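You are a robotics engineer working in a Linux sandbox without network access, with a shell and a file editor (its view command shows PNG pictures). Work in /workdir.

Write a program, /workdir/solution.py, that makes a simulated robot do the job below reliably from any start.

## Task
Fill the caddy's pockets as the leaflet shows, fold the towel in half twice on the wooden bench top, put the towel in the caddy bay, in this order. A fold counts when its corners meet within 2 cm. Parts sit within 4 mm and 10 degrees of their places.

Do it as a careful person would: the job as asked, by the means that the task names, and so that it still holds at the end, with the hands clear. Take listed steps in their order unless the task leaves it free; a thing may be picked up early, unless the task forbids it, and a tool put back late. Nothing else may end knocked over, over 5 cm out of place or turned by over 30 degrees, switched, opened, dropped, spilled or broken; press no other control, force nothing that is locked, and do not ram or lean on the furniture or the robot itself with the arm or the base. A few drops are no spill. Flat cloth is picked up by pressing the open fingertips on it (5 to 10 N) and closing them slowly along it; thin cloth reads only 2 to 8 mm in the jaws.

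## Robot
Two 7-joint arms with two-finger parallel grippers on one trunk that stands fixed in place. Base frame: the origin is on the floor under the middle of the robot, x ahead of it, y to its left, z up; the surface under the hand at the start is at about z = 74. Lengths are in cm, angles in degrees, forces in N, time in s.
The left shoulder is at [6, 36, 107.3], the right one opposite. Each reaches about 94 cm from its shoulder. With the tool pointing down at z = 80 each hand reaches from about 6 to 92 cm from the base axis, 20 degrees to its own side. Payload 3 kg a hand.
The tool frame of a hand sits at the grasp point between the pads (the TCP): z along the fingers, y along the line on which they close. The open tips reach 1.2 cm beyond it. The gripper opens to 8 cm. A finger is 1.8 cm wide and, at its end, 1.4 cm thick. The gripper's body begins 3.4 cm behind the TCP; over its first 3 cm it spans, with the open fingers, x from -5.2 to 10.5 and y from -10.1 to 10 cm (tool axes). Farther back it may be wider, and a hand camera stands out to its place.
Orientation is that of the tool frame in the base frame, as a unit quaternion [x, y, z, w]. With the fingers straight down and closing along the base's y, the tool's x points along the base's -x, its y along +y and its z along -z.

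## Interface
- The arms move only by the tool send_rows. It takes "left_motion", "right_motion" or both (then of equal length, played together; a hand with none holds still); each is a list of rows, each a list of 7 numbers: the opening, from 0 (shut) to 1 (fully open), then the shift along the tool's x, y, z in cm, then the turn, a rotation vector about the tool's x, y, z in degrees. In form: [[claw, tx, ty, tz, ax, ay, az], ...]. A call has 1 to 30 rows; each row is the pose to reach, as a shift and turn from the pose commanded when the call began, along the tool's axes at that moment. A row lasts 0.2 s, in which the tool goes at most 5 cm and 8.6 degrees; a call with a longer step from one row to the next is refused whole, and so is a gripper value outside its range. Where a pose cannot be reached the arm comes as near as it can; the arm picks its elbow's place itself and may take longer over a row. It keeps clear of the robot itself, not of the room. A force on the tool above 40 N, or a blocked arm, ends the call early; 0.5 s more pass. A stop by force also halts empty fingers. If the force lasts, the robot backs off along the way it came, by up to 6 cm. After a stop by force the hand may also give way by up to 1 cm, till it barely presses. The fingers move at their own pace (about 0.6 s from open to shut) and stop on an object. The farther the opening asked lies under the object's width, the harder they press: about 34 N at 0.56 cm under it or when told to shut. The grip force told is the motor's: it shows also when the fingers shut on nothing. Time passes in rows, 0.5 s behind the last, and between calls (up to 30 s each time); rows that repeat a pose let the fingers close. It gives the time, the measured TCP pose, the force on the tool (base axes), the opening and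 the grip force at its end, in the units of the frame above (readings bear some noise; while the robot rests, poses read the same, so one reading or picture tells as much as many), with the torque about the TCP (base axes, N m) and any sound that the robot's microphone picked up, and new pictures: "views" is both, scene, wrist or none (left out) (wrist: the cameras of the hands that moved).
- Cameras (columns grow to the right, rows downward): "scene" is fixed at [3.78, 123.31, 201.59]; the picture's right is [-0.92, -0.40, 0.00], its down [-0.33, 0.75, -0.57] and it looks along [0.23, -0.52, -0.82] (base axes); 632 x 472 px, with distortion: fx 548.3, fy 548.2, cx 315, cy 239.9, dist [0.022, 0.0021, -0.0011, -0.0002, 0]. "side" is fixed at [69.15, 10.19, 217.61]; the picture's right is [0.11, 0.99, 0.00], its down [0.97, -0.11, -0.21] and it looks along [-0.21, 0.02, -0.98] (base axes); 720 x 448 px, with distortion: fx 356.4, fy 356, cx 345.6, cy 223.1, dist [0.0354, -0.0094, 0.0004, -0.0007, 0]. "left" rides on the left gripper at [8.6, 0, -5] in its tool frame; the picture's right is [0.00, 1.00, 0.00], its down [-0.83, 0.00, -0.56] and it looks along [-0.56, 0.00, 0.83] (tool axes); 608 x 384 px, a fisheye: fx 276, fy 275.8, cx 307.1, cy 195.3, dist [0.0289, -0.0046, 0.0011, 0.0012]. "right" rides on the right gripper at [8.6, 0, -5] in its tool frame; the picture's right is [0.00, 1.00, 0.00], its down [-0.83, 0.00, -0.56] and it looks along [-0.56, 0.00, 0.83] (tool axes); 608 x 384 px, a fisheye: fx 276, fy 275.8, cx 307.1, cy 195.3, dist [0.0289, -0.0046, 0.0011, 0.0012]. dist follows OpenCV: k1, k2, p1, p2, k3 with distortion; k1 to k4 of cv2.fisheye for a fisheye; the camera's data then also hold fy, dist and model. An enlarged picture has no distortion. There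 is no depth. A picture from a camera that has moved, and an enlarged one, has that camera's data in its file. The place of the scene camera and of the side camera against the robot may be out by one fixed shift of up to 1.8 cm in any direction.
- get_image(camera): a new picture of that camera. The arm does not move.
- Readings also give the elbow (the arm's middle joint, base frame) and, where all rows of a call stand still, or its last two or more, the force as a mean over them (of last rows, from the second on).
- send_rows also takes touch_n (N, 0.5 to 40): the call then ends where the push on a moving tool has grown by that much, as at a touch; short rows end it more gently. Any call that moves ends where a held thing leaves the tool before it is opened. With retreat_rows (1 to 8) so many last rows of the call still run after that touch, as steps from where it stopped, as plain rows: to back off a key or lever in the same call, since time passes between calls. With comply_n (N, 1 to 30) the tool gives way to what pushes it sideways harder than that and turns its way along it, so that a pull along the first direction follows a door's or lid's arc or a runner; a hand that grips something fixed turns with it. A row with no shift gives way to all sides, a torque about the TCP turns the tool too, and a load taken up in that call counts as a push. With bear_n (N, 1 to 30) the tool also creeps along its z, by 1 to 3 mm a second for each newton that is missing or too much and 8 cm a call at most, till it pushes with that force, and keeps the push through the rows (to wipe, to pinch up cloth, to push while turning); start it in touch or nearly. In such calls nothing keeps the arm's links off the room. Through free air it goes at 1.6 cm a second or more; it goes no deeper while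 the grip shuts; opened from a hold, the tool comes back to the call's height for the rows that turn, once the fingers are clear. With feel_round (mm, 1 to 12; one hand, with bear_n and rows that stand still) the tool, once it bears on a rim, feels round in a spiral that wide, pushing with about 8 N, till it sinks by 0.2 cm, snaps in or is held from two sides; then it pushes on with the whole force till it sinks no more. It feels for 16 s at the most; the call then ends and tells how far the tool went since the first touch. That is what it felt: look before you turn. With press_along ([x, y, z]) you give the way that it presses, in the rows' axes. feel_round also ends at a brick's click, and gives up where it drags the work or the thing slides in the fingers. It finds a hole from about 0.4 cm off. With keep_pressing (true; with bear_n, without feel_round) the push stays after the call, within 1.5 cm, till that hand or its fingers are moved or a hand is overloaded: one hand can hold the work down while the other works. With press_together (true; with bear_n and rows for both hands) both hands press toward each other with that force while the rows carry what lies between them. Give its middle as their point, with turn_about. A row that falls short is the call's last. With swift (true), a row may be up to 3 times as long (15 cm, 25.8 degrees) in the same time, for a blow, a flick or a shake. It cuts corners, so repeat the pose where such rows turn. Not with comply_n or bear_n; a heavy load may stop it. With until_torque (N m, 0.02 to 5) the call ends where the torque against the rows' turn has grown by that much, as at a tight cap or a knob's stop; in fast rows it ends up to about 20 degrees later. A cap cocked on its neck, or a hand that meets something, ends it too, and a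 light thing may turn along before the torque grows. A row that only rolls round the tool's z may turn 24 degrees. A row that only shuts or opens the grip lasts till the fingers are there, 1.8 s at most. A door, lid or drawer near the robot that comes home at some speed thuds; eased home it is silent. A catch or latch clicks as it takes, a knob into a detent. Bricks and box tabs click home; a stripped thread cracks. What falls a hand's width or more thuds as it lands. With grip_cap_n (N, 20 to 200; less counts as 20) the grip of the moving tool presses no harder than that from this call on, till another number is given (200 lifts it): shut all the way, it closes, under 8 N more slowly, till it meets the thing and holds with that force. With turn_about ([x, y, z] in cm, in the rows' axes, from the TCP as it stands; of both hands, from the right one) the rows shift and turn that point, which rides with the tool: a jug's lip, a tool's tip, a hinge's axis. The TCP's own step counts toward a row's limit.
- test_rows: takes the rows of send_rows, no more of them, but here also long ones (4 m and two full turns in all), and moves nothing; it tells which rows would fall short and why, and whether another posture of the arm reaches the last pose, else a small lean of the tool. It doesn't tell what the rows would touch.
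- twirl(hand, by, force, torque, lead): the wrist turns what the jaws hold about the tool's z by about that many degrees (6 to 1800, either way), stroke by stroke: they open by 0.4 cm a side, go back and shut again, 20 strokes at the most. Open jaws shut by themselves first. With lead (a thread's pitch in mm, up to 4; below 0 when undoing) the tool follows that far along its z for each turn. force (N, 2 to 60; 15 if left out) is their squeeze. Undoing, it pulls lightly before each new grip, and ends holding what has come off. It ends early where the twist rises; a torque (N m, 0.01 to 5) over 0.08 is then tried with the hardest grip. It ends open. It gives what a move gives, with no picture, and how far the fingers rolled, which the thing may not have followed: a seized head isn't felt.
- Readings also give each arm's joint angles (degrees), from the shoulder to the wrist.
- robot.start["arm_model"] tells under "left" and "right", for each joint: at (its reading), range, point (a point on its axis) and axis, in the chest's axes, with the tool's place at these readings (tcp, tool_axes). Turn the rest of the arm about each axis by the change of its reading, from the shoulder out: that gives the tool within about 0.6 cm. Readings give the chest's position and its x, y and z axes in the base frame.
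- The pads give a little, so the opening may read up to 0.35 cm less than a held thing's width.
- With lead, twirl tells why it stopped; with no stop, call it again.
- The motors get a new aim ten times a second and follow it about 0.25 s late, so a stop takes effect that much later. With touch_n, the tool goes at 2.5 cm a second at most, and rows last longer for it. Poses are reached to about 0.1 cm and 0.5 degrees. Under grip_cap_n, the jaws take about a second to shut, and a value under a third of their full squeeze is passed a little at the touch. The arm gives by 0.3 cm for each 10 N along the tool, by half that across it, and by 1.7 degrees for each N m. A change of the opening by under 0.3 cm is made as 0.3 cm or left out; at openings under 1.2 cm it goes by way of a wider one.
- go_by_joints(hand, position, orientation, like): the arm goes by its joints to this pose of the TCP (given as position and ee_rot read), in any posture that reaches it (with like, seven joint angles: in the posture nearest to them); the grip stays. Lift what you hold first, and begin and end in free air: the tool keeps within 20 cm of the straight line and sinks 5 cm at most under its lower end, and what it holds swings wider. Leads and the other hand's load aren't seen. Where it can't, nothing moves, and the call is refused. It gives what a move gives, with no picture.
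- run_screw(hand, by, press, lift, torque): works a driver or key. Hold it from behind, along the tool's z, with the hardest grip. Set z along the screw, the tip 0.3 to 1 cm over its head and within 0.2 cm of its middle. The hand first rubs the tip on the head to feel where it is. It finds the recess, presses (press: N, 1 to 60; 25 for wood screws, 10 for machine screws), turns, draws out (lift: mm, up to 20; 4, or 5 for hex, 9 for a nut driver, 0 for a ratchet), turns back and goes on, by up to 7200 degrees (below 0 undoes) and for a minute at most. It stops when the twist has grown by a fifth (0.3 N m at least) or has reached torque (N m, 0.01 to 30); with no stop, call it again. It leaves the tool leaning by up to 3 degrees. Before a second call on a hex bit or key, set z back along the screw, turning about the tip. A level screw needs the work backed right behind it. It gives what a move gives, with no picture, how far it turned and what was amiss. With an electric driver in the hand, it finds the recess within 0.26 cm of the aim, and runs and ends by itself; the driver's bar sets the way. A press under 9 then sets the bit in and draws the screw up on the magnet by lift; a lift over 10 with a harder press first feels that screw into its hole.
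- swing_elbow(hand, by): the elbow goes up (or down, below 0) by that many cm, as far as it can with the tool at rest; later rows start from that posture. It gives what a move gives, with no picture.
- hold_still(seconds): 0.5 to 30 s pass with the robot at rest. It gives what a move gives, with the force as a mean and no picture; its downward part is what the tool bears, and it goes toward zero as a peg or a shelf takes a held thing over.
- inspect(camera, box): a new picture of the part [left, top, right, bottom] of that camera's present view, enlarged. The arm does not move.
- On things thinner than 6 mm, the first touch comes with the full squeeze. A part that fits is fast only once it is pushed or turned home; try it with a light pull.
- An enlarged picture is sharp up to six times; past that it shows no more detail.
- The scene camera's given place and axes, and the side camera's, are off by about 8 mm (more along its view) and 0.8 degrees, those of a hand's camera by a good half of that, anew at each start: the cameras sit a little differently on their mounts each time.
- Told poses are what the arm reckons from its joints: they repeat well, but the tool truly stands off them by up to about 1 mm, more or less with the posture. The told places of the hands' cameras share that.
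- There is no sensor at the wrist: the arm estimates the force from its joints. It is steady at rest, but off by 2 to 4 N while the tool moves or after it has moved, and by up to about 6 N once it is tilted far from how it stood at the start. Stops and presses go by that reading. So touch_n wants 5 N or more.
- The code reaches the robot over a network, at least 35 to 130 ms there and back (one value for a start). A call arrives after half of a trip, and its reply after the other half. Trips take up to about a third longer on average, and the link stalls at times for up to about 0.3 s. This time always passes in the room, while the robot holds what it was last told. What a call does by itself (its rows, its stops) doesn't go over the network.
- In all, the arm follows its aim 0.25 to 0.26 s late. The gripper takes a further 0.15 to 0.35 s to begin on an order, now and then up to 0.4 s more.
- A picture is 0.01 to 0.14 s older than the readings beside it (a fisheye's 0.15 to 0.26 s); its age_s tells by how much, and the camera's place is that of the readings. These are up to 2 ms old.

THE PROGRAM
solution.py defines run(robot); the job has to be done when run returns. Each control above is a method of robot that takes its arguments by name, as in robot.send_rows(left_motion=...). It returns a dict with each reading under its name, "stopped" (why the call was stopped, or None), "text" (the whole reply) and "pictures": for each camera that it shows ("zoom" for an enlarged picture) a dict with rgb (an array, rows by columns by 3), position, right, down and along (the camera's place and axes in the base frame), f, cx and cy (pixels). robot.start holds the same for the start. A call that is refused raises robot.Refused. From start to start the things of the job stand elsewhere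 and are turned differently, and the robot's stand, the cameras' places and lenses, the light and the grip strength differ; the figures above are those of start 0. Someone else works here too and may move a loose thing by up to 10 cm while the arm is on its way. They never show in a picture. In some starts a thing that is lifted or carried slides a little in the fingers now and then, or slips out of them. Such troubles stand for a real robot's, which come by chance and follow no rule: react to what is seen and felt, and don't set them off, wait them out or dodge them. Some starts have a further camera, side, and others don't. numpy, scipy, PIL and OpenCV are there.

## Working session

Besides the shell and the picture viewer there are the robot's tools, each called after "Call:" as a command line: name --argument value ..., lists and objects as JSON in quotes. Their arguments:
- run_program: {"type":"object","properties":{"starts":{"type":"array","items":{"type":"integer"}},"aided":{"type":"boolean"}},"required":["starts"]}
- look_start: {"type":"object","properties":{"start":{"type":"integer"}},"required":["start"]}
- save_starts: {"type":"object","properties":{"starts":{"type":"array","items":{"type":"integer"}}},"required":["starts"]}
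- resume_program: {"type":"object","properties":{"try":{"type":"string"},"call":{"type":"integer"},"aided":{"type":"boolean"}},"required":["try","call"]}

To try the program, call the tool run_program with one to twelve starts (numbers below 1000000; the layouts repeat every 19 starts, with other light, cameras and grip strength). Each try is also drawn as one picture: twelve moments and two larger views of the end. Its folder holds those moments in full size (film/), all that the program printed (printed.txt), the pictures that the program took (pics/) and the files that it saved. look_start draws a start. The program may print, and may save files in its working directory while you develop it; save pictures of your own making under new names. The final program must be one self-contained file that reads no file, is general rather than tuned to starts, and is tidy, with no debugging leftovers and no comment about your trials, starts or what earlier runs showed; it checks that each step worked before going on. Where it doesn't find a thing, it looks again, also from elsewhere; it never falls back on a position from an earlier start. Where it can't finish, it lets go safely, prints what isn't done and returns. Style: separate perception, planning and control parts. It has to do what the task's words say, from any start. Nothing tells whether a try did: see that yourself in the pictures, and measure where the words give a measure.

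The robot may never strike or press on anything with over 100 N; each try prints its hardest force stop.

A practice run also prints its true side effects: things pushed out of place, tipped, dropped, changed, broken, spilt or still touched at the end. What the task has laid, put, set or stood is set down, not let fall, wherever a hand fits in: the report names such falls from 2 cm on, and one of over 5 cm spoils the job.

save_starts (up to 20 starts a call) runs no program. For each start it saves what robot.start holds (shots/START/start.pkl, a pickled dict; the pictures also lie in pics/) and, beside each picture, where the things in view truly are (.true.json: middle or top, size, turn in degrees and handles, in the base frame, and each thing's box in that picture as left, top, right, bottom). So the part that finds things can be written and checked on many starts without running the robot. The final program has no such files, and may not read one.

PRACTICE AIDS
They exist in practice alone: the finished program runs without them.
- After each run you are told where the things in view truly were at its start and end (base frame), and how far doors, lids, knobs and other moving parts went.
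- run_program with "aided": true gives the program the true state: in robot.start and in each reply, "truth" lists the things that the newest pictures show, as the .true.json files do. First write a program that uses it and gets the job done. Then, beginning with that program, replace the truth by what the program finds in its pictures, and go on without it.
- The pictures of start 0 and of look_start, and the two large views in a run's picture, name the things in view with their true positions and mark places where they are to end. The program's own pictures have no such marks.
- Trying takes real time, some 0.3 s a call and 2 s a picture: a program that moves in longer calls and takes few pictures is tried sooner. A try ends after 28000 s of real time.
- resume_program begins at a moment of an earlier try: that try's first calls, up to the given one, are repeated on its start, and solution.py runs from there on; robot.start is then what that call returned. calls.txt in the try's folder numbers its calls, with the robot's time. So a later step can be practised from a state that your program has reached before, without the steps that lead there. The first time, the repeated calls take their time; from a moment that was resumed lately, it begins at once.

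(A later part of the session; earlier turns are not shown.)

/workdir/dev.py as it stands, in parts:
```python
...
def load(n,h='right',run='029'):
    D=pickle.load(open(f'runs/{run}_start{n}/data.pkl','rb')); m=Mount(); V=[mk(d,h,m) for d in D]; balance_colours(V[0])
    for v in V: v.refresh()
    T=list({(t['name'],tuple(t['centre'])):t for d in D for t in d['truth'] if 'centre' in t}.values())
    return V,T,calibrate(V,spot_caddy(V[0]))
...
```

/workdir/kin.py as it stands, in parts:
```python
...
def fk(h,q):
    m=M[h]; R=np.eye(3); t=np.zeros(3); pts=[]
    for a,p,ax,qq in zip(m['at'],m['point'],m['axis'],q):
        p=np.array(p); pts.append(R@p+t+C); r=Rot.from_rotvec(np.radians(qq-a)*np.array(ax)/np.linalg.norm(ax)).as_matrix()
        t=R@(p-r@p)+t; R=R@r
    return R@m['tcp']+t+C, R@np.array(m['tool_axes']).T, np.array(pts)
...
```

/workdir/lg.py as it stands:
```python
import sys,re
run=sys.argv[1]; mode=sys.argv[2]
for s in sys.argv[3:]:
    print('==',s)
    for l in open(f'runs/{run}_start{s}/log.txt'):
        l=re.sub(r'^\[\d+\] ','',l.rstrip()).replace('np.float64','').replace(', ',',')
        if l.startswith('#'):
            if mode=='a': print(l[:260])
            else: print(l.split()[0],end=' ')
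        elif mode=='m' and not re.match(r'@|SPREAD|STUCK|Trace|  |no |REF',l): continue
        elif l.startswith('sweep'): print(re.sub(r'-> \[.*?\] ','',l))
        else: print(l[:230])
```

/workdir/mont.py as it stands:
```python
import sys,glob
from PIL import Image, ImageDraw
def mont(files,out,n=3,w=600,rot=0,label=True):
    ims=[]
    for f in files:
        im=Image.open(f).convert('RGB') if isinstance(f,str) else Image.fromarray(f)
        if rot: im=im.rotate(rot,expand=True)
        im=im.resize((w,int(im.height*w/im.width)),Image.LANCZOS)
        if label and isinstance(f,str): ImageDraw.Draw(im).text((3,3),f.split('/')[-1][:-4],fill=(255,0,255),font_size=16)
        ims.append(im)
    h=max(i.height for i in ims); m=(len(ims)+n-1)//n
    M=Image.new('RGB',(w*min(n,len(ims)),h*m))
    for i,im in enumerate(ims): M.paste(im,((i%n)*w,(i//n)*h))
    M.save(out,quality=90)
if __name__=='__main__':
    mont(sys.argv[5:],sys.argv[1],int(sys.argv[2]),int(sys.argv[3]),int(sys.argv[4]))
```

```bash
cd /workdir; python lg.py 038 b 4 9 10 14 | cut -c1-200 | head -220
```

```text
== 4
shirts 44.305163782615324
prepared <[50.52  8.94 74.  ] yaw -0.2 z [0. 0. 1.]> [-0.12  0.27  0.62 -0.   -0.    0.  ] leaflet <[70.5 12.5 74. ] yaw 0.0 z [0. 0. 1.]> wall 23.194836217384676
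#0 no edge None
#1 sweep left [56.55 46.5 ] yaw -18 w0.28
#2 #3 #4 #5 #6 sweep right [35.74 28.12] yaw 155 w0.25
stretched [(37.6,0.0),(38.9,1.1),(40.2,1.6),(41.5,3.4)] 9 [ 0.1 -0.9 -0.4] 0.28 0.25
#7 choice [((57.7,66.4 a70 s10/3),2.6,40.1),((37.2,58.0 a89 s19/18),0.1,35.9)]
#8 sweep left [37.36 58.1 ] yaw -115 w0.2
stretched [(31.3,-0.8),(32.6,-0.9),(33.9,0.1),(35.2,3.2)] 5 [ 0.7  0.2 -0.3] 0.2 0.25
#9 #10 SPREAD 146.7
#11 #12 sweep left [36.73 65.55] yaw -89 w0.34 right [37.11 29.  ] yaw 91 w1.01
#13 #14 #15 no edge Edge(left=array([35.15,67.62,74.15]),right=array([31.05,28.7 ,74.15]))
#16 sweep left [53.48 64.57] yaw -88 w0.36
#17 #18 #19 #20 sweep right [47.53 26.44] yaw 56 w0.34
stretched [(33.9,1.4),(35.2,0.9),(36.5,1.9),(37.8,3.8)] 7 [ 0.  -1.8  0. ] 0.31 0.28
#21 #22 SPREAD 252.3
#23 #24 sweep left [43.18 64.95] yaw -95 w0.28 right [40.33 29.51] yaw 85 w0.45
#25 #26 @ held 1 pairs 4.4 3.3 max 39.5 [[36.0,67.6,75.1],[31.7,66.7,74.7],[36.3,28.1,74.1],[39.1,29.0,75.5]] [31.49 66.26 74.15] [34.25 28.16 74.15]
@ released 1 pairs 2.4 1.3 max 39.4 [[34.0,67.4,74.5],[31.7,66.8,74.7],[36.5,28.1,74.1],[37.4,28.8,74.7]]
#27 @ FOLD1 pairs 1.3 1.9 max 39.1 [[33.2,67.1,74.2],[31.9,66.9,74.4],[37.3,28.2,74.1],[39.0,29.0,74.2]] [31.49 66.26 74.15] [34.25 28.16 74.15]
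sweep left [41.53 28.66] yaw 5 w0.5
#28 @ held 2 pairs 1.4 5.3 max 8.9 [[33.2,66.9,74.3],[31.8,66.7,74.4],[33.0,58.5,77.3],[36.7,62.2,76.6]] [32.   66.95 74.15]
@ released 2 pairs 1.3 4.5 max 4.5 [[33.2,67.1,74.3],[31.9,66.9,74.3],[30.2,66.1,75.5],[34.5,66.7,76.8]]
#29 @ FOLD2 pairs 1.3 4.6 max 4.6 [[33.1,67.3,74.3],[31.8,67.0,74.3],[29.9,66.2,75.4],[34.2,66.9,76.8]] [32.   66.95 74.15]
sweep left [39.22 48.24] yaw 5 w0.34
@ carry pairs 1.4 4.6 max 4.6 [[33.7,66.9,74.2],[32.3,66.8,74.3],[30.3,65.1,75.5],[34.7,65.7,76.8]] [38.92 51.03 77.  ]
@ carry pairs 1.4 4.6 max 4.6 [[38.5,43.1,74.2],[37.1,43.0,74.3],[35.0,41.2,75.5],[39.4,41.8,76.8]] [43.09 27.97 79.  ]
@ carry pairs 1.4 4.8 max 4.8 [[39.0,35.9,74.2],[37.6,35.8,74.3],[35.4,33.6,75.5],[39.9,34.4,76.9]] [43.56 19.97 79.  ]
@ carry pairs 1.4 6.0 max 6.0 [[38.5,28.9,74.3],[37.1,28.8,74.3],[34.8,24.8,74.1],[39.5,27.4,76.8]] [45.54 13.96 78.2 ]
@ carry pairs 1.5 6.7 max 6.7 [[36.8,21.6,76.5],[35.5,20.9,76.2],[35.0,16.5,77.3],[38.7,21.7,79.4]] [50.53 11.44 77.6 ]
@ carry pairs 1.3 6.7 max 6.7 [[41.1,12.1,74.9],[40.4,11.0,75.1],[43.3,6.7,74.8],[43.1,12.8,77.5]] [59.03 11.91 77.3 ]
#30 @ STOWED pairs 1.3 6.7 max 6.7 [[41.2,12.1,74.9],[40.5,11.0,75.1],[43.3,6.7,74.8],[43.2,12.8,77.5]]
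== 9
shirts 44.73170837591367
prepared <[50.44 19.01 74.  ] yaw 0.2 z [0. 0. 1.]> [ 0.16 -0.15  0.35  0.01 -0.01  0.01] leaflet <[69.  12.5 74. ] yaw 0.0 z [0. 0. 1.]> wall 33.26829162408633
#0 no edge None
#1 sweep left [54.2  39.32] yaw -136 w0.25
#2 #3 #4 #5 #6 no edge None
#7    97.1 stopped in row 7 (left hand): the force on the tool passed i l [33.66 53.01 75.36] F[-0.2  1.1  4.3] w2.52 [[2.01,0.37]]
sweep left [33.  50.3] yaw -12 w0.21
#8 #9 #10 #11 #12 #13 no edge None
#14 sweep left [41.94 54.01] yaw -153 w0.27
#15 #16 #17 #18 #19 #20 #21 no edge None
#22 sweep left [43.14 52.82] yaw -146 w0.23
#23 #24 #25 #26 #27 #28 #29 #30 no edge None
#31 sweep left [52.19 62.  ] yaw -131 w0.36
#32 #33 #34 #35 sweep right [34.35 37.01] yaw 128 w0.73
stretched [(34.4,0.3),(35.7,1.6),(37.0,1.5),(38.3,2.3)] 7 [-2.3 -0.7 -0.8] 0.32 0.27
   SHORT [[2.07,0.11],[2.76,2.99]] [<[56.15 76.01 80.4 ] yaw 90.0 z [ 0. -0. -1.]>,<[56.15 38.72 80.  ] yaw -90.0 z [ 0.    0.64 -0.77]>] time_s: 279.4 | left_position: [54.38,76.12,81.46] | left_ee_r
#36 no edge None
#37 sweep left [44.16 49.09] yaw -71 w0.29
#38 #39 #40 #41 #42 #43 no edge None
#44 sweep left [47.29 54.54] yaw -146 w0.34
#45 #46 #47 #48 #49 #50 #51 no edge None
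#52 sweep left [40.73 48.76] yaw -160 w0.23
#53 #54 sweep right [34.38 36.85] yaw 128 w1.26
stretched [(31.6,-0.4),(32.9,0.0),(34.2,1.1),(35.5,3.4)] 10 [-1.5  0.5 -0.7] 0.25 0.34
   SHORT [[5.84,0.51],[7.84,6.72]] [<[58.24 74.62 80.  ] yaw 90.0 z [ 0. -0. -1.]>,<[58.24 40.12 80.23] yaw -90.0 z [ 0.    0.64 -0.77]>] time_s: 436.6 | left_position: [53.62,74.64,83.57] | left_ee_r
#55 no edge None
#56 sweep left [54.93 38.97] yaw -147 w0.25
#57 #58 #59    SHORT [[3.19,13.84]] [<[32.24 40.37 89.45] yaw -159.9 z [ 0.21  0.11 -0.97]>] time_s: 482.6 | left_position: [45.63,70.53,84.04] | left_ee_rot: [0.573,0.82,0.0,0.0] | left_wrist_force: 
#60 no edge None
#61    SHORT [[5.97,8.93]] [<[32.96 40.58 76.85] yaw 5.7 z [-0.    0.03 -1.  ]>] time_s: 506.4 | left_position: [33.13,40.55,82.82] | left_ee_rot: [0.992,0.127,-0.003,-0.012] | left_wrist_force: [0.5,
sweep left [33.14 38.69] yaw -174 w5.69
STUCK the towel could not be spread out
== 10
shirts 44.51687184382371
prepared <[50.04  9.05 74.  ] yaw 0.9 z [0. 0. 1.]> [-0.57  0.51  0.65  0.01  0.    0.  ] leaflet <[75.   8.5 74. ] yaw 0.0 z [0. 0. 1.]> wall 23.483128156176292
#0 no edge None
#1 sweep left [51.82 52.76] yaw 0 w0.26
#2 #3 #4 #5 #6 #7 no edge None
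#8 sweep left [50.45 43.86] yaw -130 w0.26
#9 #10 #11 #12 #13 sweep right [32.26 32.69] yaw 99 w1.29
stretched [(34.6,-0.9),(35.9,-0.6),(37.2,-0.4),(38.5,2.3)] 7 [0.7 0.5 0.4] 0.23 1.22
#14 #15 no edge Edge(left=array([36.26,61.57,74.15]),right=array([45.81,24.08,74.15]))
#16    169.3 stopped in row 8 (left hand): the force on the tool passed i l [48.72 26.02 75.37] F[1.9 0.2 1.3] w1.52 [[1.52,0.34]]
sweep left [45.51 25.32] yaw -77 w0.59
#17 #18 #19 #20 #21 sweep right [38.21 27.85] yaw 13 w0.2
stretched [(38.1,0.0),(39.4,0.0),(40.7,0.9),(42.0,3.9)] 9 [ 0.9  0.3 -0.4] 0.26 0.2
#22 choice [((57.3,65.3 a56 s3/4),3.1,38.9),((36.3,56.5 a92 s14/18),0.3,34.7)]
#23    232.9 stopped in row 7 (left hand): the force on the tool passed i l [39.41 55.66 75.33] F[ 0.9 -0.1  1.6] w2.51 [[2.1,0.54]]
sweep left [36.73 56.01] yaw -97 w0.3
stretched [(30.3,0.6),(31.6,1.0),(32.9,0.9),(34.2,2.3)] 4 [ 1.8 -0.3  0.5] 0.3 0.2
#24 #25 SPREAD 276.1
#26 #27 sweep left [38.85 63.81] yaw -71 w0.82 right [49.94 30.82] yaw 109 w0.86
#28 #29 #30 no edge None
#31 sweep left [54.01 64.58] yaw -78 w0.33
#32 #33 #34 #35 sweep right [52.56 26.57] yaw 53 w0.36
stretched [(32.6,-0.6),(33.9,-0.2),(35.2,0.3),(36.5,5.3)] 6 [-0.1  0.1  0.7] 0.33 0.36
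#36 choice [((61.9,66.2 a84 s41/14),0.6,37.4),((47.7,66.2 a131 s14/5),3.7,38.3)]
#37 sweep left [62.65 65.92] yaw -52 w0.3
stretched [(31.6,0.9),(32.9,0.8),(34.2,1.1),(35.5,4.0)] 4 [ 1.8  0.1 -0.6] 0.26 0.36
#38 choice [((63.6,67.3 a98 s41/7),1.2,37.8),((58.2,68.0 a137 s5/3),4.7,38.1),((49.9,66.6 a128 s6/6),3.4,37.6)]
#39 sweep left [64.08 66.69] yaw -52 w0.33
stretched [(31.5,-1.0),(32.8,-0.8),(34.1,0.3),(35.4,3.8)] 4 [ 0.8  1.7 -0.3] 0.33 0.36
#40 choice [((64.7,67.4 a100 s41/6),1.5,38.0),((50.3,67.1 a131 s7/6),3.5,38.0)]
#41 sweep left [64.81 66.55] yaw -53 w0.36
stretched [(31.6,0.1),(32.9,0.0),(34.2,1.9),(35.5,5.6)] 4 [1.8 1.  0.1] 0.3 0.36
#42 choice [((63.6,67.0 a100 s41/7),1.2,37.6),((48.8,66.8 a130 s7/6),3.6,38.2)]
#43 sweep left [64.46 66.26] yaw -53 w0.26
#44 no edge None
#45 sweep left [46.57 27.19] yaw -42 w0.26
#46 #47 #48 #49 sweep right [32.04 33.58] yaw 60 w0.86
stretched [(32.2,-0.1),(33.5,0.6),(34.8,0.5),(36.1,3.0)] 6 [1.3 1.7 0.2] 0.26 0.4
#50 choice [((57.9,65.4 a69 s9/4),1.0,35.8),((40.4,62.8 a131 s14/7),3.2,37.5)]
#51 sweep left [59.14 64.9 ] yaw -61 w0.4
stretched [(32.2,-0.3),(33.5,0.1),(34.8,0.8),(36.1,2.9)] 5 [ 1.3  0.5 -0.3] 0.33 0.4
#52 choice [((60.8,65.3 a98 s22/5),0.8,35.9),((40.6,63.2 a112 s5/26),2.4,37.9)]
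#53 sweep left [61.13 64.92] yaw -52 w0.26
stretched [(31.7,1.0),(33.0,1.1),(34.3,0.4),(35.6,2.3)] 5 [0.3 0.3 0.6] 0.26 0.4
#54 choice [((61.2,65.5 a107 s32/5),1.3,35.7),((42.3,64.2 a117 s5/27),2.7,37.7)]
#55 sweep left [61.74 65.18] yaw -52 w0.3
stretched [(31.6,0.2),(32.9,0.4),(34.2,0.9),(35.5,4.6)] 5 [ 1.1  0.3 -0.4] 0.3 0.4
#56 choice [((62.8,65.5 a99 s27/8),0.5,35.9),((45.0,65.5 a117 s4/28),2.9,38.0)]
#57 sweep left [63.39 65.43] yaw -53 w0.33
#58 no edge None
#59 sweep left [44.83 27.71] yaw -42 w0.4
#60 #61 #62 #63 #64 #65 sweep right [48.33 26.72] yaw 16 w0.2
stretched [(39.9,0.5),(41.2,1.3),(42.5,1.6),(43.8,3.0)] 8 [ 0.  -0.1 -0.1] 0.23 0.2
#66 choice [((55.9,67.6 a75 s43/24),2.4,41.9),((34.7,55.3 a97 s21/12),0.6,34.8)]
#67 sweep left [34.43 54.87] yaw -96 w0.26
stretched [(32.2,-1.2),(33.5,-0.5),(34.8,0.9),(36.1,4.2)] 6 [ 0.8  2.2 -0.7] 0.26 0.2
#68 choice [((57.7,67.6 a95 s42/21),1.0,38.1),((36.1,68.8 a87 s21/37),2.0,44.8)]
#69 sweep left [36.16 67.13] yaw -134 w0.2
stretched [(36.6,0.3),(37.9,0.5),(39.2,0.7),(40.5,2.1)] 4 [ 0.7 -0.2 -0.3] 0.2 0.2
#70 choice [((56.4,69.9 a57 s45/4),3.1,42.7),((36.3,57.7 a97 s18/11),0.3,35.7)]
#71 sweep left [36.51 57.17] yaw -95 w0.26
stretched [(31.6,0.1),(32.9,-0.3),(34.2,-0.1),(35.5,5.2)] 5 [ 1.2  0.4 -0.1] 0.26 0.2
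#72 choice [((56.7,67.0 a87 s8/17),0.5,37.2),((39.1,65.1 a48 s6/17),2.5,40.1)]
#73 sweep left [39.01 65.32] yaw -118 w0.4
#74 no edge None
#75 sweep left [39.34 64.48] yaw -119 w0.46
#76 #77 sweep right [47.82 25.54] yaw 85 w0.82
stretched [(26.6,0.3),(27.9,0.9),(29.2,0.8),(30.5,2.0)] 4 [ 0.3 -0.7 -0.5] 0.23 0.23
   SHORT [[0.32,0.39],[1.8,1.78]] [<[62.86 62.35 80.  ] yaw 90.0 z [ 0.   -0.15 -0.99]>,<[62.86 32.81 82.07] yaw -90.0 z [ 0.    0.64 -0.77]>] time_s: 867.6 | left_position: [62.79,62.67,79.99] | left
   SHORT [[8.24,0.0],[8.43,0.26]] [<[60.04 62.68 87.99] yaw 89.8 z [ 0.   -0.15 -0.99]>,<[64.07 32.76 91.  ] yaw -89.8 z [-0.    0.62 -0.79]>] time_s: 869.7 | left_position: [62.15,62.57,80.03] | left
   SHORT [[60.88,38.23]] [<[ 38.   -22.52 102.  ] yaw -90.0 z [-0.  0. -1.]>] time_s: 871.4 | left_position: [62.14,62.58,80.04] | left_ee_rot: [0.706,0.704,-0.052,0.054] | left_wrist_force: [1.6,-0.8
#78 no edge None
#79 sweep left [47.54 54.36] yaw -106 w0.3
   SHORT [[25.23,0.26],[28.33,28.2]] [<[44.2  53.94 84.  ] yaw 110.0 z [ 0. -0. -1.]>,<[38.   18.48 98.  ] yaw -90.0 z [ 0.    0.17 -0.98]>] time_s: 897.9 | left_position: [40.27,36.02,101.33] | left_
   SHORT [[59.59,37.72]] [<[ 38.   -22.52 102.  ] yaw -90.0 z [ 0.  0. -1.]>] time_s: 900.5 | left_position: [40.29,36.01,101.32] | left_ee_rot: [0.572,0.82,-0.001,0.001] | left_wrist_force: [1.6,-0.8
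   SHORT [[59.6,37.79]] [<[ 38.   -22.52 102.  ] yaw -90.0 z [-0.  0. -1.]>] time_s: 909.5 | left_position: [47.18,59.51,88.06] | left_ee_rot: [0.707,0.707,0.001,-0.003] | left_wrist_force: [1.6,-0.1,
#80 no edge None
#81 sweep left [50.97 62.83] yaw -48 w1.25
   SHORT [[46.73,0.2],[27.05,27.79]] [<[44.2  53.94 84.  ] yaw 110.0 z [ 0. -0. -1.]>,<[38.   18.48 98.  ] yaw -90.0 z [ 0.    0.17 -0.98]>] time_s: 935.3 | left_position: [37.29,21.31,116.73] | left_
   SHORT [[59.47,37.79]] [<[ 38.   -22.52 102.  ] yaw -90.0 z [-0.  0. -1.]>] time_s: 937.1 | left_position: [37.29,21.29,116.72] | left_ee_rot: [0.574,0.819,-0.002,0.001] | left_wrist_force: [0.0,-0.
   SHORT [[13.87,19.95]] [<[ 44.    32.48 112.  ] yaw 90.0 z [-0. -0. -1.]>] time_s: 937.9 | left_position: [37.3,21.29,116.72] | left_ee_rot: [0.574,0.819,-0.002,0.001] | left_wrist_force: [-0.1,-0.2
   SHORT [[54.49,19.95]] [<[50.   59.48 80.  ] yaw 90.0 z [-0. -0. -1.]>] time_s: 938.7 | left_position: [37.29,21.29,116.72] | left_ee_rot: [0.574,0.819,-0.002,0.001] | left_wrist_force: [-0.1,-0.3,0
   SHORT [[8.46,0.11]] [<[ 39.87  22.23 124.72] yaw 110.0 z [-0. -0. -1.]>] time_s: 940.3 | left_position: [37.3,21.3,116.71] | left_ee_rot: [0.574,0.819,-0.001,0.001] | left_wrist_force: [-0.1,-0.4,0
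   SHORT [[59.4,37.1]] [<[ 38.   -22.52 102.  ] yaw -90.0 z [-0.  0. -1.]>] time_s: 941.4 | left_position: [37.3,21.29,116.72] | left_ee_rot: [0.574,0.819,-0.001,0.001] | left_wrist_force: [0.3,-0.3,0
#82 no edge None
#83 sweep left [36.23 30.96] yaw -19 w0.69
   SHORT [[48.32,0.32],[27.02,27.1]] [<[44.2  53.94 84.  ] yaw 110.0 z [ 0. -0. -1.]>,<[38.   18.48 98.  ] yaw -90.0 z [ 0.    0.17 -0.98]>] time_s: 969.0 | left_position: [37.02,20.07,117.71] | left_
   SHORT [[59.37,37.1]] [<[ 38.   -22.52 102.  ] yaw -90.0 z [ 0.  0. -1.]>] time_s: 970.8 | left_position: [37.02,20.05,117.72] | left_ee_rot: [0.576,0.818,0.0,0.0] | left_wrist_force: [1.9,-0.7,-0.4
   SHORT [[15.36,19.7]] [<[ 44.    32.48 112.  ] yaw 90.0 z [ 0. -0. -1.]>] time_s: 971.6 | left_position: [37.02,20.05,117.72] | left_ee_rot: [0.576,0.818,0.0,0.0] | left_wrist_force: [1.7,-0.6,-0.4]
   SHORT [[56.09,19.7]] [<[50.   59.48 80.  ] yaw 90.0 z [ 0. -0. -1.]>] time_s: 972.4 | left_position: [37.02,20.05,117.72] | left_ee_rot: [0.576,0.818,0.0,0.0] | left_wrist_force: [1.7,-0.5,-0.5] | 
   SHORT [[8.46,0.0]] [<[ 39.61  20.98 125.72] yaw 109.7 z [-0.  0. -1.]>] time_s: 973.7 | left_position: [37.02,20.05,117.72] | left_ee_rot: [0.576,0.818,0.0,0.0] | left_wrist_force: [1.9,-0.4,0.0] |
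   SHORT [[59.3,37.11]] [<[ 38.   -22.52 102.  ] yaw -90.0 z [ 0.  0. -1.]>] time_s: 974.7 | left_position: [37.02,20.04,117.72] | left_ee_rot: [0.576,0.818,0.0,0.0] | left_wrist_force: [1.8,-0.7,-0.1
#84 no edge None
   SHORT [[59.32,37.11]] [<[ 38.   -22.52 102.  ] yaw -90.0 z [ 0.  0. -1.]>] time_s: 983.6 | left_position: [47.0,53.43,106.73] | left_ee_rot: [0.699,0.701,0.101,-0.099] | left_wrist_force: [0.8,-0.6
#85 no edge None
   SHORT [[59.25,37.11]] [<[ 38.   -22.52 102.  ] yaw -90.0 z [ 0.  0. -1.]>] time_s: 991.9 | left_position: [47.0,53.62,106.81] | left_ee_rot: [0.7,0.7,0.101,-0.097] | left_wrist_force: [1.4,0.7,-0.7
#86 no edge None
   SHORT [[59.17,36.7]] [<[ 38.   -22.52 102.  ] yaw -90.0 z [ 0.  0. -1.]>] time_s: 1000.2 | left_position: [46.96,53.53,106.73] | left_ee_rot: [0.7,0.7,0.1,-0.097] | left_wrist_force: [1.4,1.2,0.2] 
STUCK the towel could not be spread out
== 14
shirts 43.646396259899674
prepared <[50.53 -0.89 74.  ] yaw 0.2 z [0. 0. 1.]> [ 0.11 -0.41 -0.36 -0.    0.01  0.  ] leaflet <[ 75.  -14.5  74. ] yaw 0.0 z [0. 0. 1.]> wall 13.353603740100327
#0 no edge None
#1 sweep left [43.7  26.83] yaw -64 w0.21
#2 #3 sweep right [36.16 15.81] yaw 130 w0.32
stretched [(29.1,0.3),(30.4,0.6),(31.7,1.3),(33.0,2.0)] 8 [ 0.8  1.1 -2.6] 0.21 0.32
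#4 choice []
#5 no edge None
#6    120.3 stopped in row 7 (left hand): the force on the tool passed i l [39.68 26.63 75.35] F[-1.1  0.2  0.9] w2.34 [[2.07,0.35]]
sweep left [36.96 26.95] yaw -96 w0.17
#7 #8 #9 #10 #11 #12 sweep right [37.13 18.54] yaw 0 w0.21
stretched [(40.6,-0.1),(41.9,-0.2),(43.2,1.0),(44.5,2.6)] 9 [-0.5  1.3 -2.1] 0.17 0.21
#13 choice [((54.6,53.4 a60 s5/4),2.6,39.2),((37.0,41.2 a107 s3/7),3.2,31.2)]
#14 sweep left [54.5  53.31] yaw -50 w0.32
stretched [(36.5,1.0),(37.8,1.0),(39.1,1.6),(40.4,3.0)] 6 [-0.3 -0.1 -1.1] 0.28 0.21
#15 choice [((55.9,57.2 a66 s6/4),2.9,40.8),((41.3,47.1 a103 s3/8),2.2,33.6)]
#16 sweep left [42.25 46.27] yaw -94 w0.28
stretched [(30.9,-0.2),(32.2,-0.2),(33.5,0.6),(34.8,4.4)] 6 [ 1.1 -0.1 -1.5] 0.28 0.21
#17 choice [((43.5,48.0 a67 s5/7),1.7,32.9),((60.8,55.1 a91 s23/11),0.2,36.2)]
#18 sweep left [61.05 54.84] yaw -41 w0.49
stretched [(31.3,0.2),(32.6,0.4),(33.9,0.6),(35.2,3.2)] 5 [ 0.3 -1.4 -1.9] 0.38 0.21
#19 choice [((62.3,55.3 a102 s11/13),0.8,36.3),((45.4,57.1 a75 s7/14),1.8,40.0)]
#20 sweep left [62.81 54.32] yaw -62 w0.32
#21 no edge None
#22 sweep left [62.56 54.51] yaw -62 w0.49
#23 #24 #25 #26 sweep right [46.45 17.06] yaw 33 w0.21
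stretched [(37.2,0.0),(38.5,0.5),(39.8,0.3),(41.1,2.0)] 11 [ 2.4  0.1 -0.9] 0.35 0.21
#27 choice [((61.1,54.5 a113 s41/6),2.7,39.0),((54.7,57.6 a94 s4/8),2.6,41.5),((44.8,48.4 a101 s7/4),1.7,33.8)]
#28 sweep left [44.8  48.34] yaw -112 w0.35
stretched [(31.4,0.2),(32.7,0.2),(34.0,1.9),(35.3,4.4)] 6 [ 1.7 -1.  -2.2] 0.35 0.21
#29 choice [((59.1,54.3 a136 s5/7),3.4,35.4),((52.0,58.5 a94 s3/6),2.4,40.0),((48.9,52.9 a123 s5/9),2.5,35.2)]
#30 sweep left [48.83 51.73] yaw -90 w0.28
stretched [(34.8,0.7),(36.1,1.0),(37.4,1.4),(38.7,2.8)] 7 [ 1.3 -0.5 -0.5] 0.28 0.21
#31 choice [((61.9,56.5 a95 s6/2),2.4,39.6),((51.7,53.7 a110 s6/9),1.7,36.6)]
#32 sweep left [51.06 52.95] yaw -109 w0.35
stretched [(35.9,0.1),(37.2,0.2),(38.5,1.4),(39.8,4.8)] 7 [ 0.4  0.8 -0.6] 0.24 0.21
#33 choice [((62.5,56.1 a83 s4/10),2.1,40.1),((52.6,51.9 a115 s10/8),1.7,35.4)]
#34 sweep left [51.88 51.45] yaw -111 w0.28
#35 no edge None
#36    452.9 stopped in row 6 (left hand): the force on the tool passed i l [43.34 31.97 75.32] F[-1.1  0.8  4.3] w3.25 [[2.26,0.49]]
sweep left [40.8 31.8] yaw -87 w0.21
#37 #38 sweep right [47.34 16.06] yaw 71 w0.49
stretched [(28.5,1.1),(29.8,0.9),(31.1,1.7),(32.4,2.8)] 7 [ 0.6 -0.9  0.1] 0.17 0.24
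#39 choice [((65.1,53.3 a66 s2/26),2.1,33.3),((41.2,40.1 a94 s26/31),2.6,28.2)]
#40 sweep left [64.99 53.17] yaw -44 w0.32
stretched [(28.5,0.8),(29.8,1.0),(31.1,1.6),(32.4,3.1)] 5 [ 0.9 -0.5 -1. ] 0.32 0.24
#41 choice [((68.6,51.4 a69 s5/5),2.2,32.0),((44.8,43.4 a96 s23/24),2.8,28.3)]
#42 sweep left [44.62 43.47] yaw -109 w0.21
stretched [(24.6,0.5),(25.9,1.8),(27.2,1.6),(28.5,2.2)] 5 [ 0.3 -1.9  0.7] 0.21 0.24
#43 choice [((67.5,52.3 a75 s24/4),2.6,30.2),((45.7,45.9 a93 s21/17),1.7,30.9)]
#44 sweep left [45.84 45.83] yaw -116 w0.21
stretched [(28.1,1.2),(29.4,0.8),(30.7,1.0),(32.0,2.1)] 7 [ 0.3 -0.6  0.3] 0.21 0.24
#45 choice [((61.4,53.7 a72 s3/8),1.9,33.1)]
```

```bash
cd /workdir; python mont.py v/m.png 6 320 0 runs/038_start0/o0[0-9].png runs/038_start0/o1[0-1].png runs/038_start1/o0[0-9].png runs/038_start1/o1[0-3].png; echo ok
```

```text
ok
```

View /workdir/v/m.png

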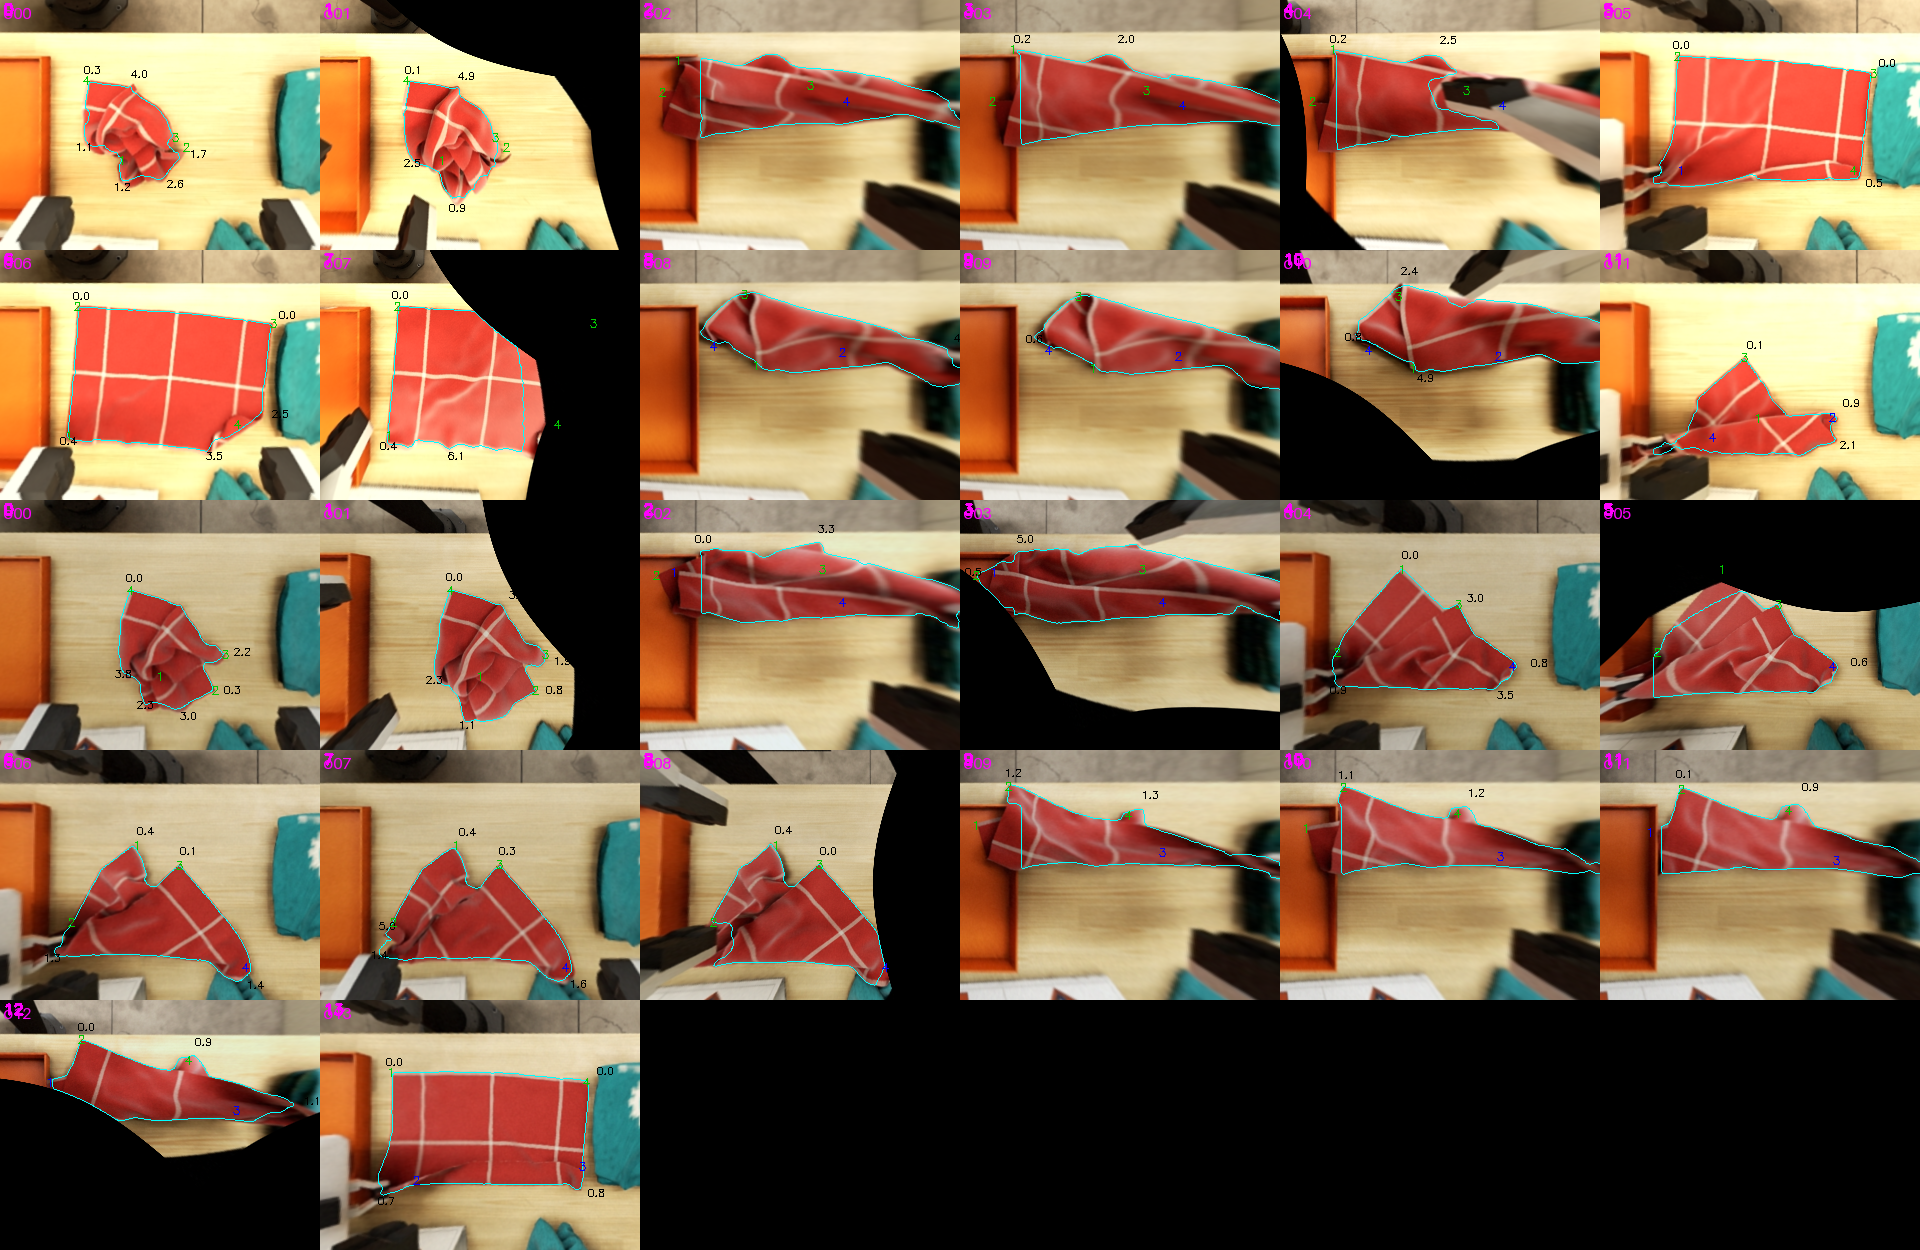

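```bash
cd /workdir; cat kin.py; sed -n 1,155p src/b_models.py | grep -n "def \|^class \|^[A-Z_]* =" ; grep -n "def hand_boxes" -A16 src/b_models.py; grep -n "^class Scene" -A50 src/d_find.py
```

```text
import numpy as np, pickle
from scipy.spatial.transform import Rotation as Rot
from scipy.optimize import least_squares
d=pickle.load(open('/workdir/shots/0/start.pkl','rb')); M=d['arm_model']; C=np.array(d['chest position'])
def fk(h,q):
    m=M[h]; R=np.eye(3); t=np.zeros(3); pts=[]
    for a,p,ax,qq in zip(m['at'],m['point'],m['axis'],q):
        p=np.array(p); pts.append(R@p+t+C); r=Rot.from_rotvec(np.radians(qq-a)*np.array(ax)/np.linalg.norm(ax)).as_matrix()
        t=R@(p-r@p)+t; R=R@r
    return R@m['tcp']+t+C, R@np.array(m['tool_axes']).T, np.array(pts)
def ik(h,p,R,q0=None):
    m=M[h]; lo,hi=np.array(m['range']).T; q0=np.clip(m['at'] if q0 is None else q0,lo+1,hi-1)
    def f(q):
        a,b,_=fk(h,q); return np.r_[a-p,Rot.from_matrix(R.as_matrix().T@b).as_rotvec()*20,(q[2]-0)*1e-3]
    s=least_squares(f,q0,bounds=(lo,hi)); return s.x,np.linalg.norm(s.fun[:6])
7:TABLE = 74.0            # height of the bench tops
8:BENCH_EDGE = 30.5       # x of the wooden bench's near edge
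9:TIP = 1.2               # the finger tips reach this far beyond the TCP
10:OPEN = 8.0              # widest opening of the jaws
14:class Solid:
23:def box(x, y, z, colour=None, facing=None):
28:def rounded(solid, radius):
35:def cylinder(diameter, z, colour=None, x=0.0, **more):
41:def disc(diameter, z, colour, x=0.0):
45:def hand_boxes(opening):
60:def well(x, y, size, rim, floor, colour):
67:class Mark:
74:def lettering(text, ink):
84:class Kind:
92:    def round(self):
96:    def colour(self):
100:    def corners(self):
104:    def middle(self):
107:    def above(self, height):
112:SEAM = -np.pad(np.ones((1, 20), np.float32), ((4, 4), (0, 0)))
113:BATTERY = Kind('battery pack', (5.6, 2.0, 6.6),
116:CELL = Kind('cell', (2.1, 2.1, 6.9), [cylinder(2.08, (0, 6.88), 'purple')],
119:MOTOR = Kind('motor', (3.6, 3.6, 5.2),
122:FUSES = Kind('fuse case', (4.5, 2.3, 4.4), [rounded(box(4.46, 2.26, (0, 4.4), 'yellow'), 0.15)],
126:POT = Kind('grease pot', (3.3, 3.3, 5.0),
129:SERVO = Kind('servo', (4.0, 2.0, 3.7),
135:POCKETS = [(BATTERY, (12.4, -10.0), (2.2, 5.8)),
143:CADDY = [box(30.6, 28.4, (0.0, CADDY_RIM), 'orange'), well(0, -10, (29.8, 7.6), CADDY_RIM, FOAM_TOP, 'foam')]
144:POCKET_FLOORS = [well(*middle, size, FOAM_TOP - 0.13, CADDY_FLOOR, 'orange') for _, middle, size in POCKETS]
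145:CADDY_BODY = [box(30.6, 28.4, (0, CADDY_FLOOR)), box(30.6, (-14.2, -6.0), (0, FOAM_TOP))]
151:BOARD = [box((-14.8, 10.7), 9.0, (0, BOARD_TOP), 'brown'), box((10.7, 14.8), 9.0, (0, BLOCK_TOP))]
152:BLOCK_HOLES = [(12.4, -2.2), (12.4, 2.2)]
155:LEAFLET = [Solid(np.array([(x, y, z) for x, z in ((0, 0), (20, 0), (12, 27), (20, 27)) for y in (0, 43)], float))]
45:def hand_boxes(opening):
46-    """The gripper as boxes (low corner, high corner) in the tool frame; the fingers come first."""
47-    h = opening / 2
48-    finger = [((-0.9, h, -1.0), (0.9, h + 1.4, TIP)),
49-              ((-1.1, h + 0.3, -2.2), (1.1, h + 2.0, -1.0)),
50-              ((-1.1, h + 0.6, -3.6), (1.1, h + 2.6, -2.2))]
51-    mirrored = [((lo[0], -hi[1], lo[2]), (hi[0], -lo[1], hi[2])) for lo, hi in finger]
52-    body = [((-2.4, -10.1, -5.0), (2.4, 10.1, -3.4)),
53-            ((-3.2, -10.4, -11.0), (3.2, 10.4, -5.0)),
54-            ((-5.2, -3.0, -9.0), (0.0, 3.0, -3.5)),
55-            ((0.0, -2.0, -10.0), (10.5, 2.0, -3.5)),
56-            ((-5.0, -5.0, -30.0), (5.0, 5.0, -11.0))]
57-    return np.array(finger + mirrored + body, float)
58-
59-
60-def well(x, y, size, rim, floor, colour):
61-    """The floor of a round (one size) or oblong (two sizes) recess."""
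33:class Scene:
34-    """What is known to stand on the benches."""
35-    caddy: Pose
36-    board: Pose = None
37-    leaflet: Pose = None
38-    bare: np.ndarray = None     # per cell of GROUND: was the bare bench seen there?
39-    clutter: np.ndarray = None  # per cell of GROUND: does something without a model stand there?
40-    parts: list = field(default_factory=list)
41-
42-    def goal(self, pocket):
43-        """The pose of a pocket's part when it is home."""
44-        return self.caddy @ Pose((*pocket[1], CADDY_FLOOR), turn(Z, -90))
45-
46-    def holds(self, pocket, part):
47-        """Does the part sit in this pocket, the right way round?"""
48-        distance, angle = self.goal(pocket).gap(part.pose)
49-        return part.kind is pocket[0] and distance < 0.45 and (part.tilt if part.kind.round else angle) < 10
50-
51-    def is_filled(self, pocket):
52-        return any(self.holds(pocket, part) for part in self.parts)
53-
54-    def is_home(self, part):
55-        return any(self.holds(pocket, part) for pocket in POCKETS)
56-
57-    def move_caddy(self, pose):
58-        """Take over a new pose of the caddy, with the parts that are in it."""
59-        for part in [part for part in self.parts if self.is_home(part)]:
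60-            part.pose = pose @ self.caddy.inv() @ part.pose
61-        self.caddy = pose
62-
63-    def fixtures(self):
64-        """The things that parts may rest on, as (solid, pose)."""
65-        return [(s, self.caddy) for s in CADDY_BODY] + [(s, self.board) for s in BOARD if self.board]
66-
67-    def holes(self, kind):
68-        """Where a kind of part fits in: the middle of each hole's floor, and its depth."""
69-        holes = [(self.goal(pocket).p, FOAM_TOP - CADDY_FLOOR) for pocket in POCKETS if pocket[0] is kind]
70-        if kind is CELL and self.board:
71-            holes += [(self.board((*middle, BOARD_TOP)), BLOCK_TOP - BOARD_TOP) for middle in BLOCK_HOLES]
72-        return holes
73-
74-    def height_under(self, points):
75-        """The height of the highest surface under some points."""
76-        heights = [TABLE]
77-        for solid, pose in self.fixtures():
78-            local, low, high = pose.inv()(points)[:, :2], solid.corners.min(0), solid.corners.max(0)
79-            if ((local > low[:2]) & (local < high[:2])).all(1).any():
80-                heights.append(TABLE + high[2])
81-        return max(heights)
82-
83-
```

```bash
cd /workdir; python - <<'E'
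import kin, numpy as np, pickle
np.set_printoptions(precision=1,suppress=True,linewidth=200)
for h in ('left','right'):
    m=kin.M[h]; print(h, m['range'])
    p,R,pts=kin.fk(h,m['at']); print(p,pts)
    print('upper',np.linalg.norm(pts[3]-pts[1]),'fore',np.linalg.norm(pts[5]-pts[3]),'hand',np.linalg.norm(p-pts[5]))
for s in range(19):
    d=pickle.load(open(f'shots/{s}/start.pkl','rb')); print(s,np.array(d['chest position']),np.array(d['chest axes'])[0], np.array(d['left_position']), np.array(d['right_position']), list(d['pictures']))
E
```

```text
left [[-164.0, 164.0], [-99.0, 99.0], [-164.0, 164.0], [6.0, 174.0], [-164.0, 164.0], [-33.0, 179.0], [-209.0, 119.0]]
[ 50.1  26.4 108.3] [[  6.   36.  107.3]
 [  6.   36.  107.3]
 [ -3.3  36.9 137.5]
 [  4.4  35.2 139.9]
 [ 41.5  28.1 129. ]
 [ 41.5  28.1 129. ]
 [ 50.1  26.4 118.3]]
upper 32.6556610712446 fore 39.2779887468796 hand 22.49232313479425
right [[-164.0, 164.0], [-99.0, 99.0], [-164.0, 164.0], [6.0, 174.0], [-164.0, 164.0], [-33.0, 179.0], [-209.0, 119.0]]
[ 41.4 -58.6  98.1] [[  6.  -36.  107.3]
 [  6.  -36.  107.3]
 [ -0.9 -32.  137.9]
 [  5.9 -36.4 140. ]
 [ 33.9 -54.  118.8]
 [ 33.9 -54.  118.8]
 [ 41.4 -58.6 108.1]]
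upper 32.66239580924827 fore 39.284262752405056 hand 22.487134099302196
0 [ -0.    0.  107.3] [1. 0. 0.] [ 50.1  26.5 108.3] [ 41.4 -58.6  98.1] ['scene', 'right', 'left', 'side']
1 [  0.   -0.  107.3] [1. 0. 0.] [ 44.2  40.2 106.3] [ 60.6 -11.6 105.7] ['scene', 'right', 'left', 'side']
2 [  0.   -0.  107.3] [1. 0. 0.] [51.6 37.9 98.8] [ 50.3 -13.   99.2] ['scene', 'right', 'left', 'side']
3 [  0.    0.  107.3] [1. 0. 0.] [ 53.9  39.3 102.3] [ 60.  -20.1 108.7] ['scene', 'right', 'left', 'side']
4 [  0.   -0.  107.3] [1. 0. 0.] [ 50.3  29.  102. ] [ 52.8 -15.3 106.9] ['scene', 'right', 'left', 'side']
5 [  0.    0.  107.3] [1. 0. 0.] [52.7 29.5 98. ] [ 57.5 -11.2 108.5] ['scene', 'right', 'left', 'side']
6 [  0.   -0.  107.3] [1. 0. 0.] [ 52.4  30.7 107.5] [ 51.6  -8.3 103.5] ['scene', 'right', 'left', 'side']
7 [ -0.   -0.  107.3] [1. 0. 0.] [ 50.2  27.6 100.2] [ 48.1  -6.9 100.1] ['scene', 'right', 'left', 'side']
8 [ -0.    0.  107.3] [1. 0. 0.] [ 66.7  19.2 107.1] [ 56.3 -26.6 100.1] ['scene', 'right', 'left', 'side']
9 [  0.   -0.  107.3] [1. 0. 0.] [43.2 38.9 99.9] [ 52.1   3.2 105.3] ['scene', 'right', 'left', 'side']
10 [ -0.    0.  107.3] [1. 0. 0.] [40.9 34.2 98.9] [ 48.2  -5.2 101.9] ['scene', 'right', 'left', 'side']
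11 [  0.   -0.  107.3] [1. 0. 0.] [ 53.   42.1 107.5] [ 51.9 -13.3 101.4] ['scene', 'right', 'left', 'side']
12 [  0.   -0.  107.3] [1. 0. 0.] [54.3 38.2 99.9] [ 41.8 -58.  106.2] ['scene', 'right', 'left', 'side']
13 [  0.    0.  107.3] [1. 0. 0.] [ 46.4  27.3 101.8] [ 65.8 -12.1 105.8] ['scene', 'right', 'left', 'side']
14 [ -0.    0.  107.3] [1. 0. 0.] [ 60.2  24.9 102.5] [ 62.5 -22.5 107.1] ['scene', 'right', 'left', 'side']
15 [  0.   -0.  107.3] [1. 0. 0.] [ 39.5  33.4 104.2] [ 40.8  -3.7 106.8] ['scene', 'right', 'left', 'side']
16 [ -0.   -0.  107.3] [1. 0. 0.] [ 49.1  42.5 100.8] [ 48.2  -6.2 102.2] ['scene', 'right', 'left', 'side']
17 [ -0.   -0.  107.3] [1. 0. 0.] [ 54.1  42.1 108.8] [ 56.8 -16.  108.9] ['scene', 'right', 'left', 'side']
18 [  0.   -0.  107.3] [1. 0. 0.] [ 49.8  40.7 107.8] [48.  -7.3 99.4] ['scene', 'right', 'left', 'side']
```

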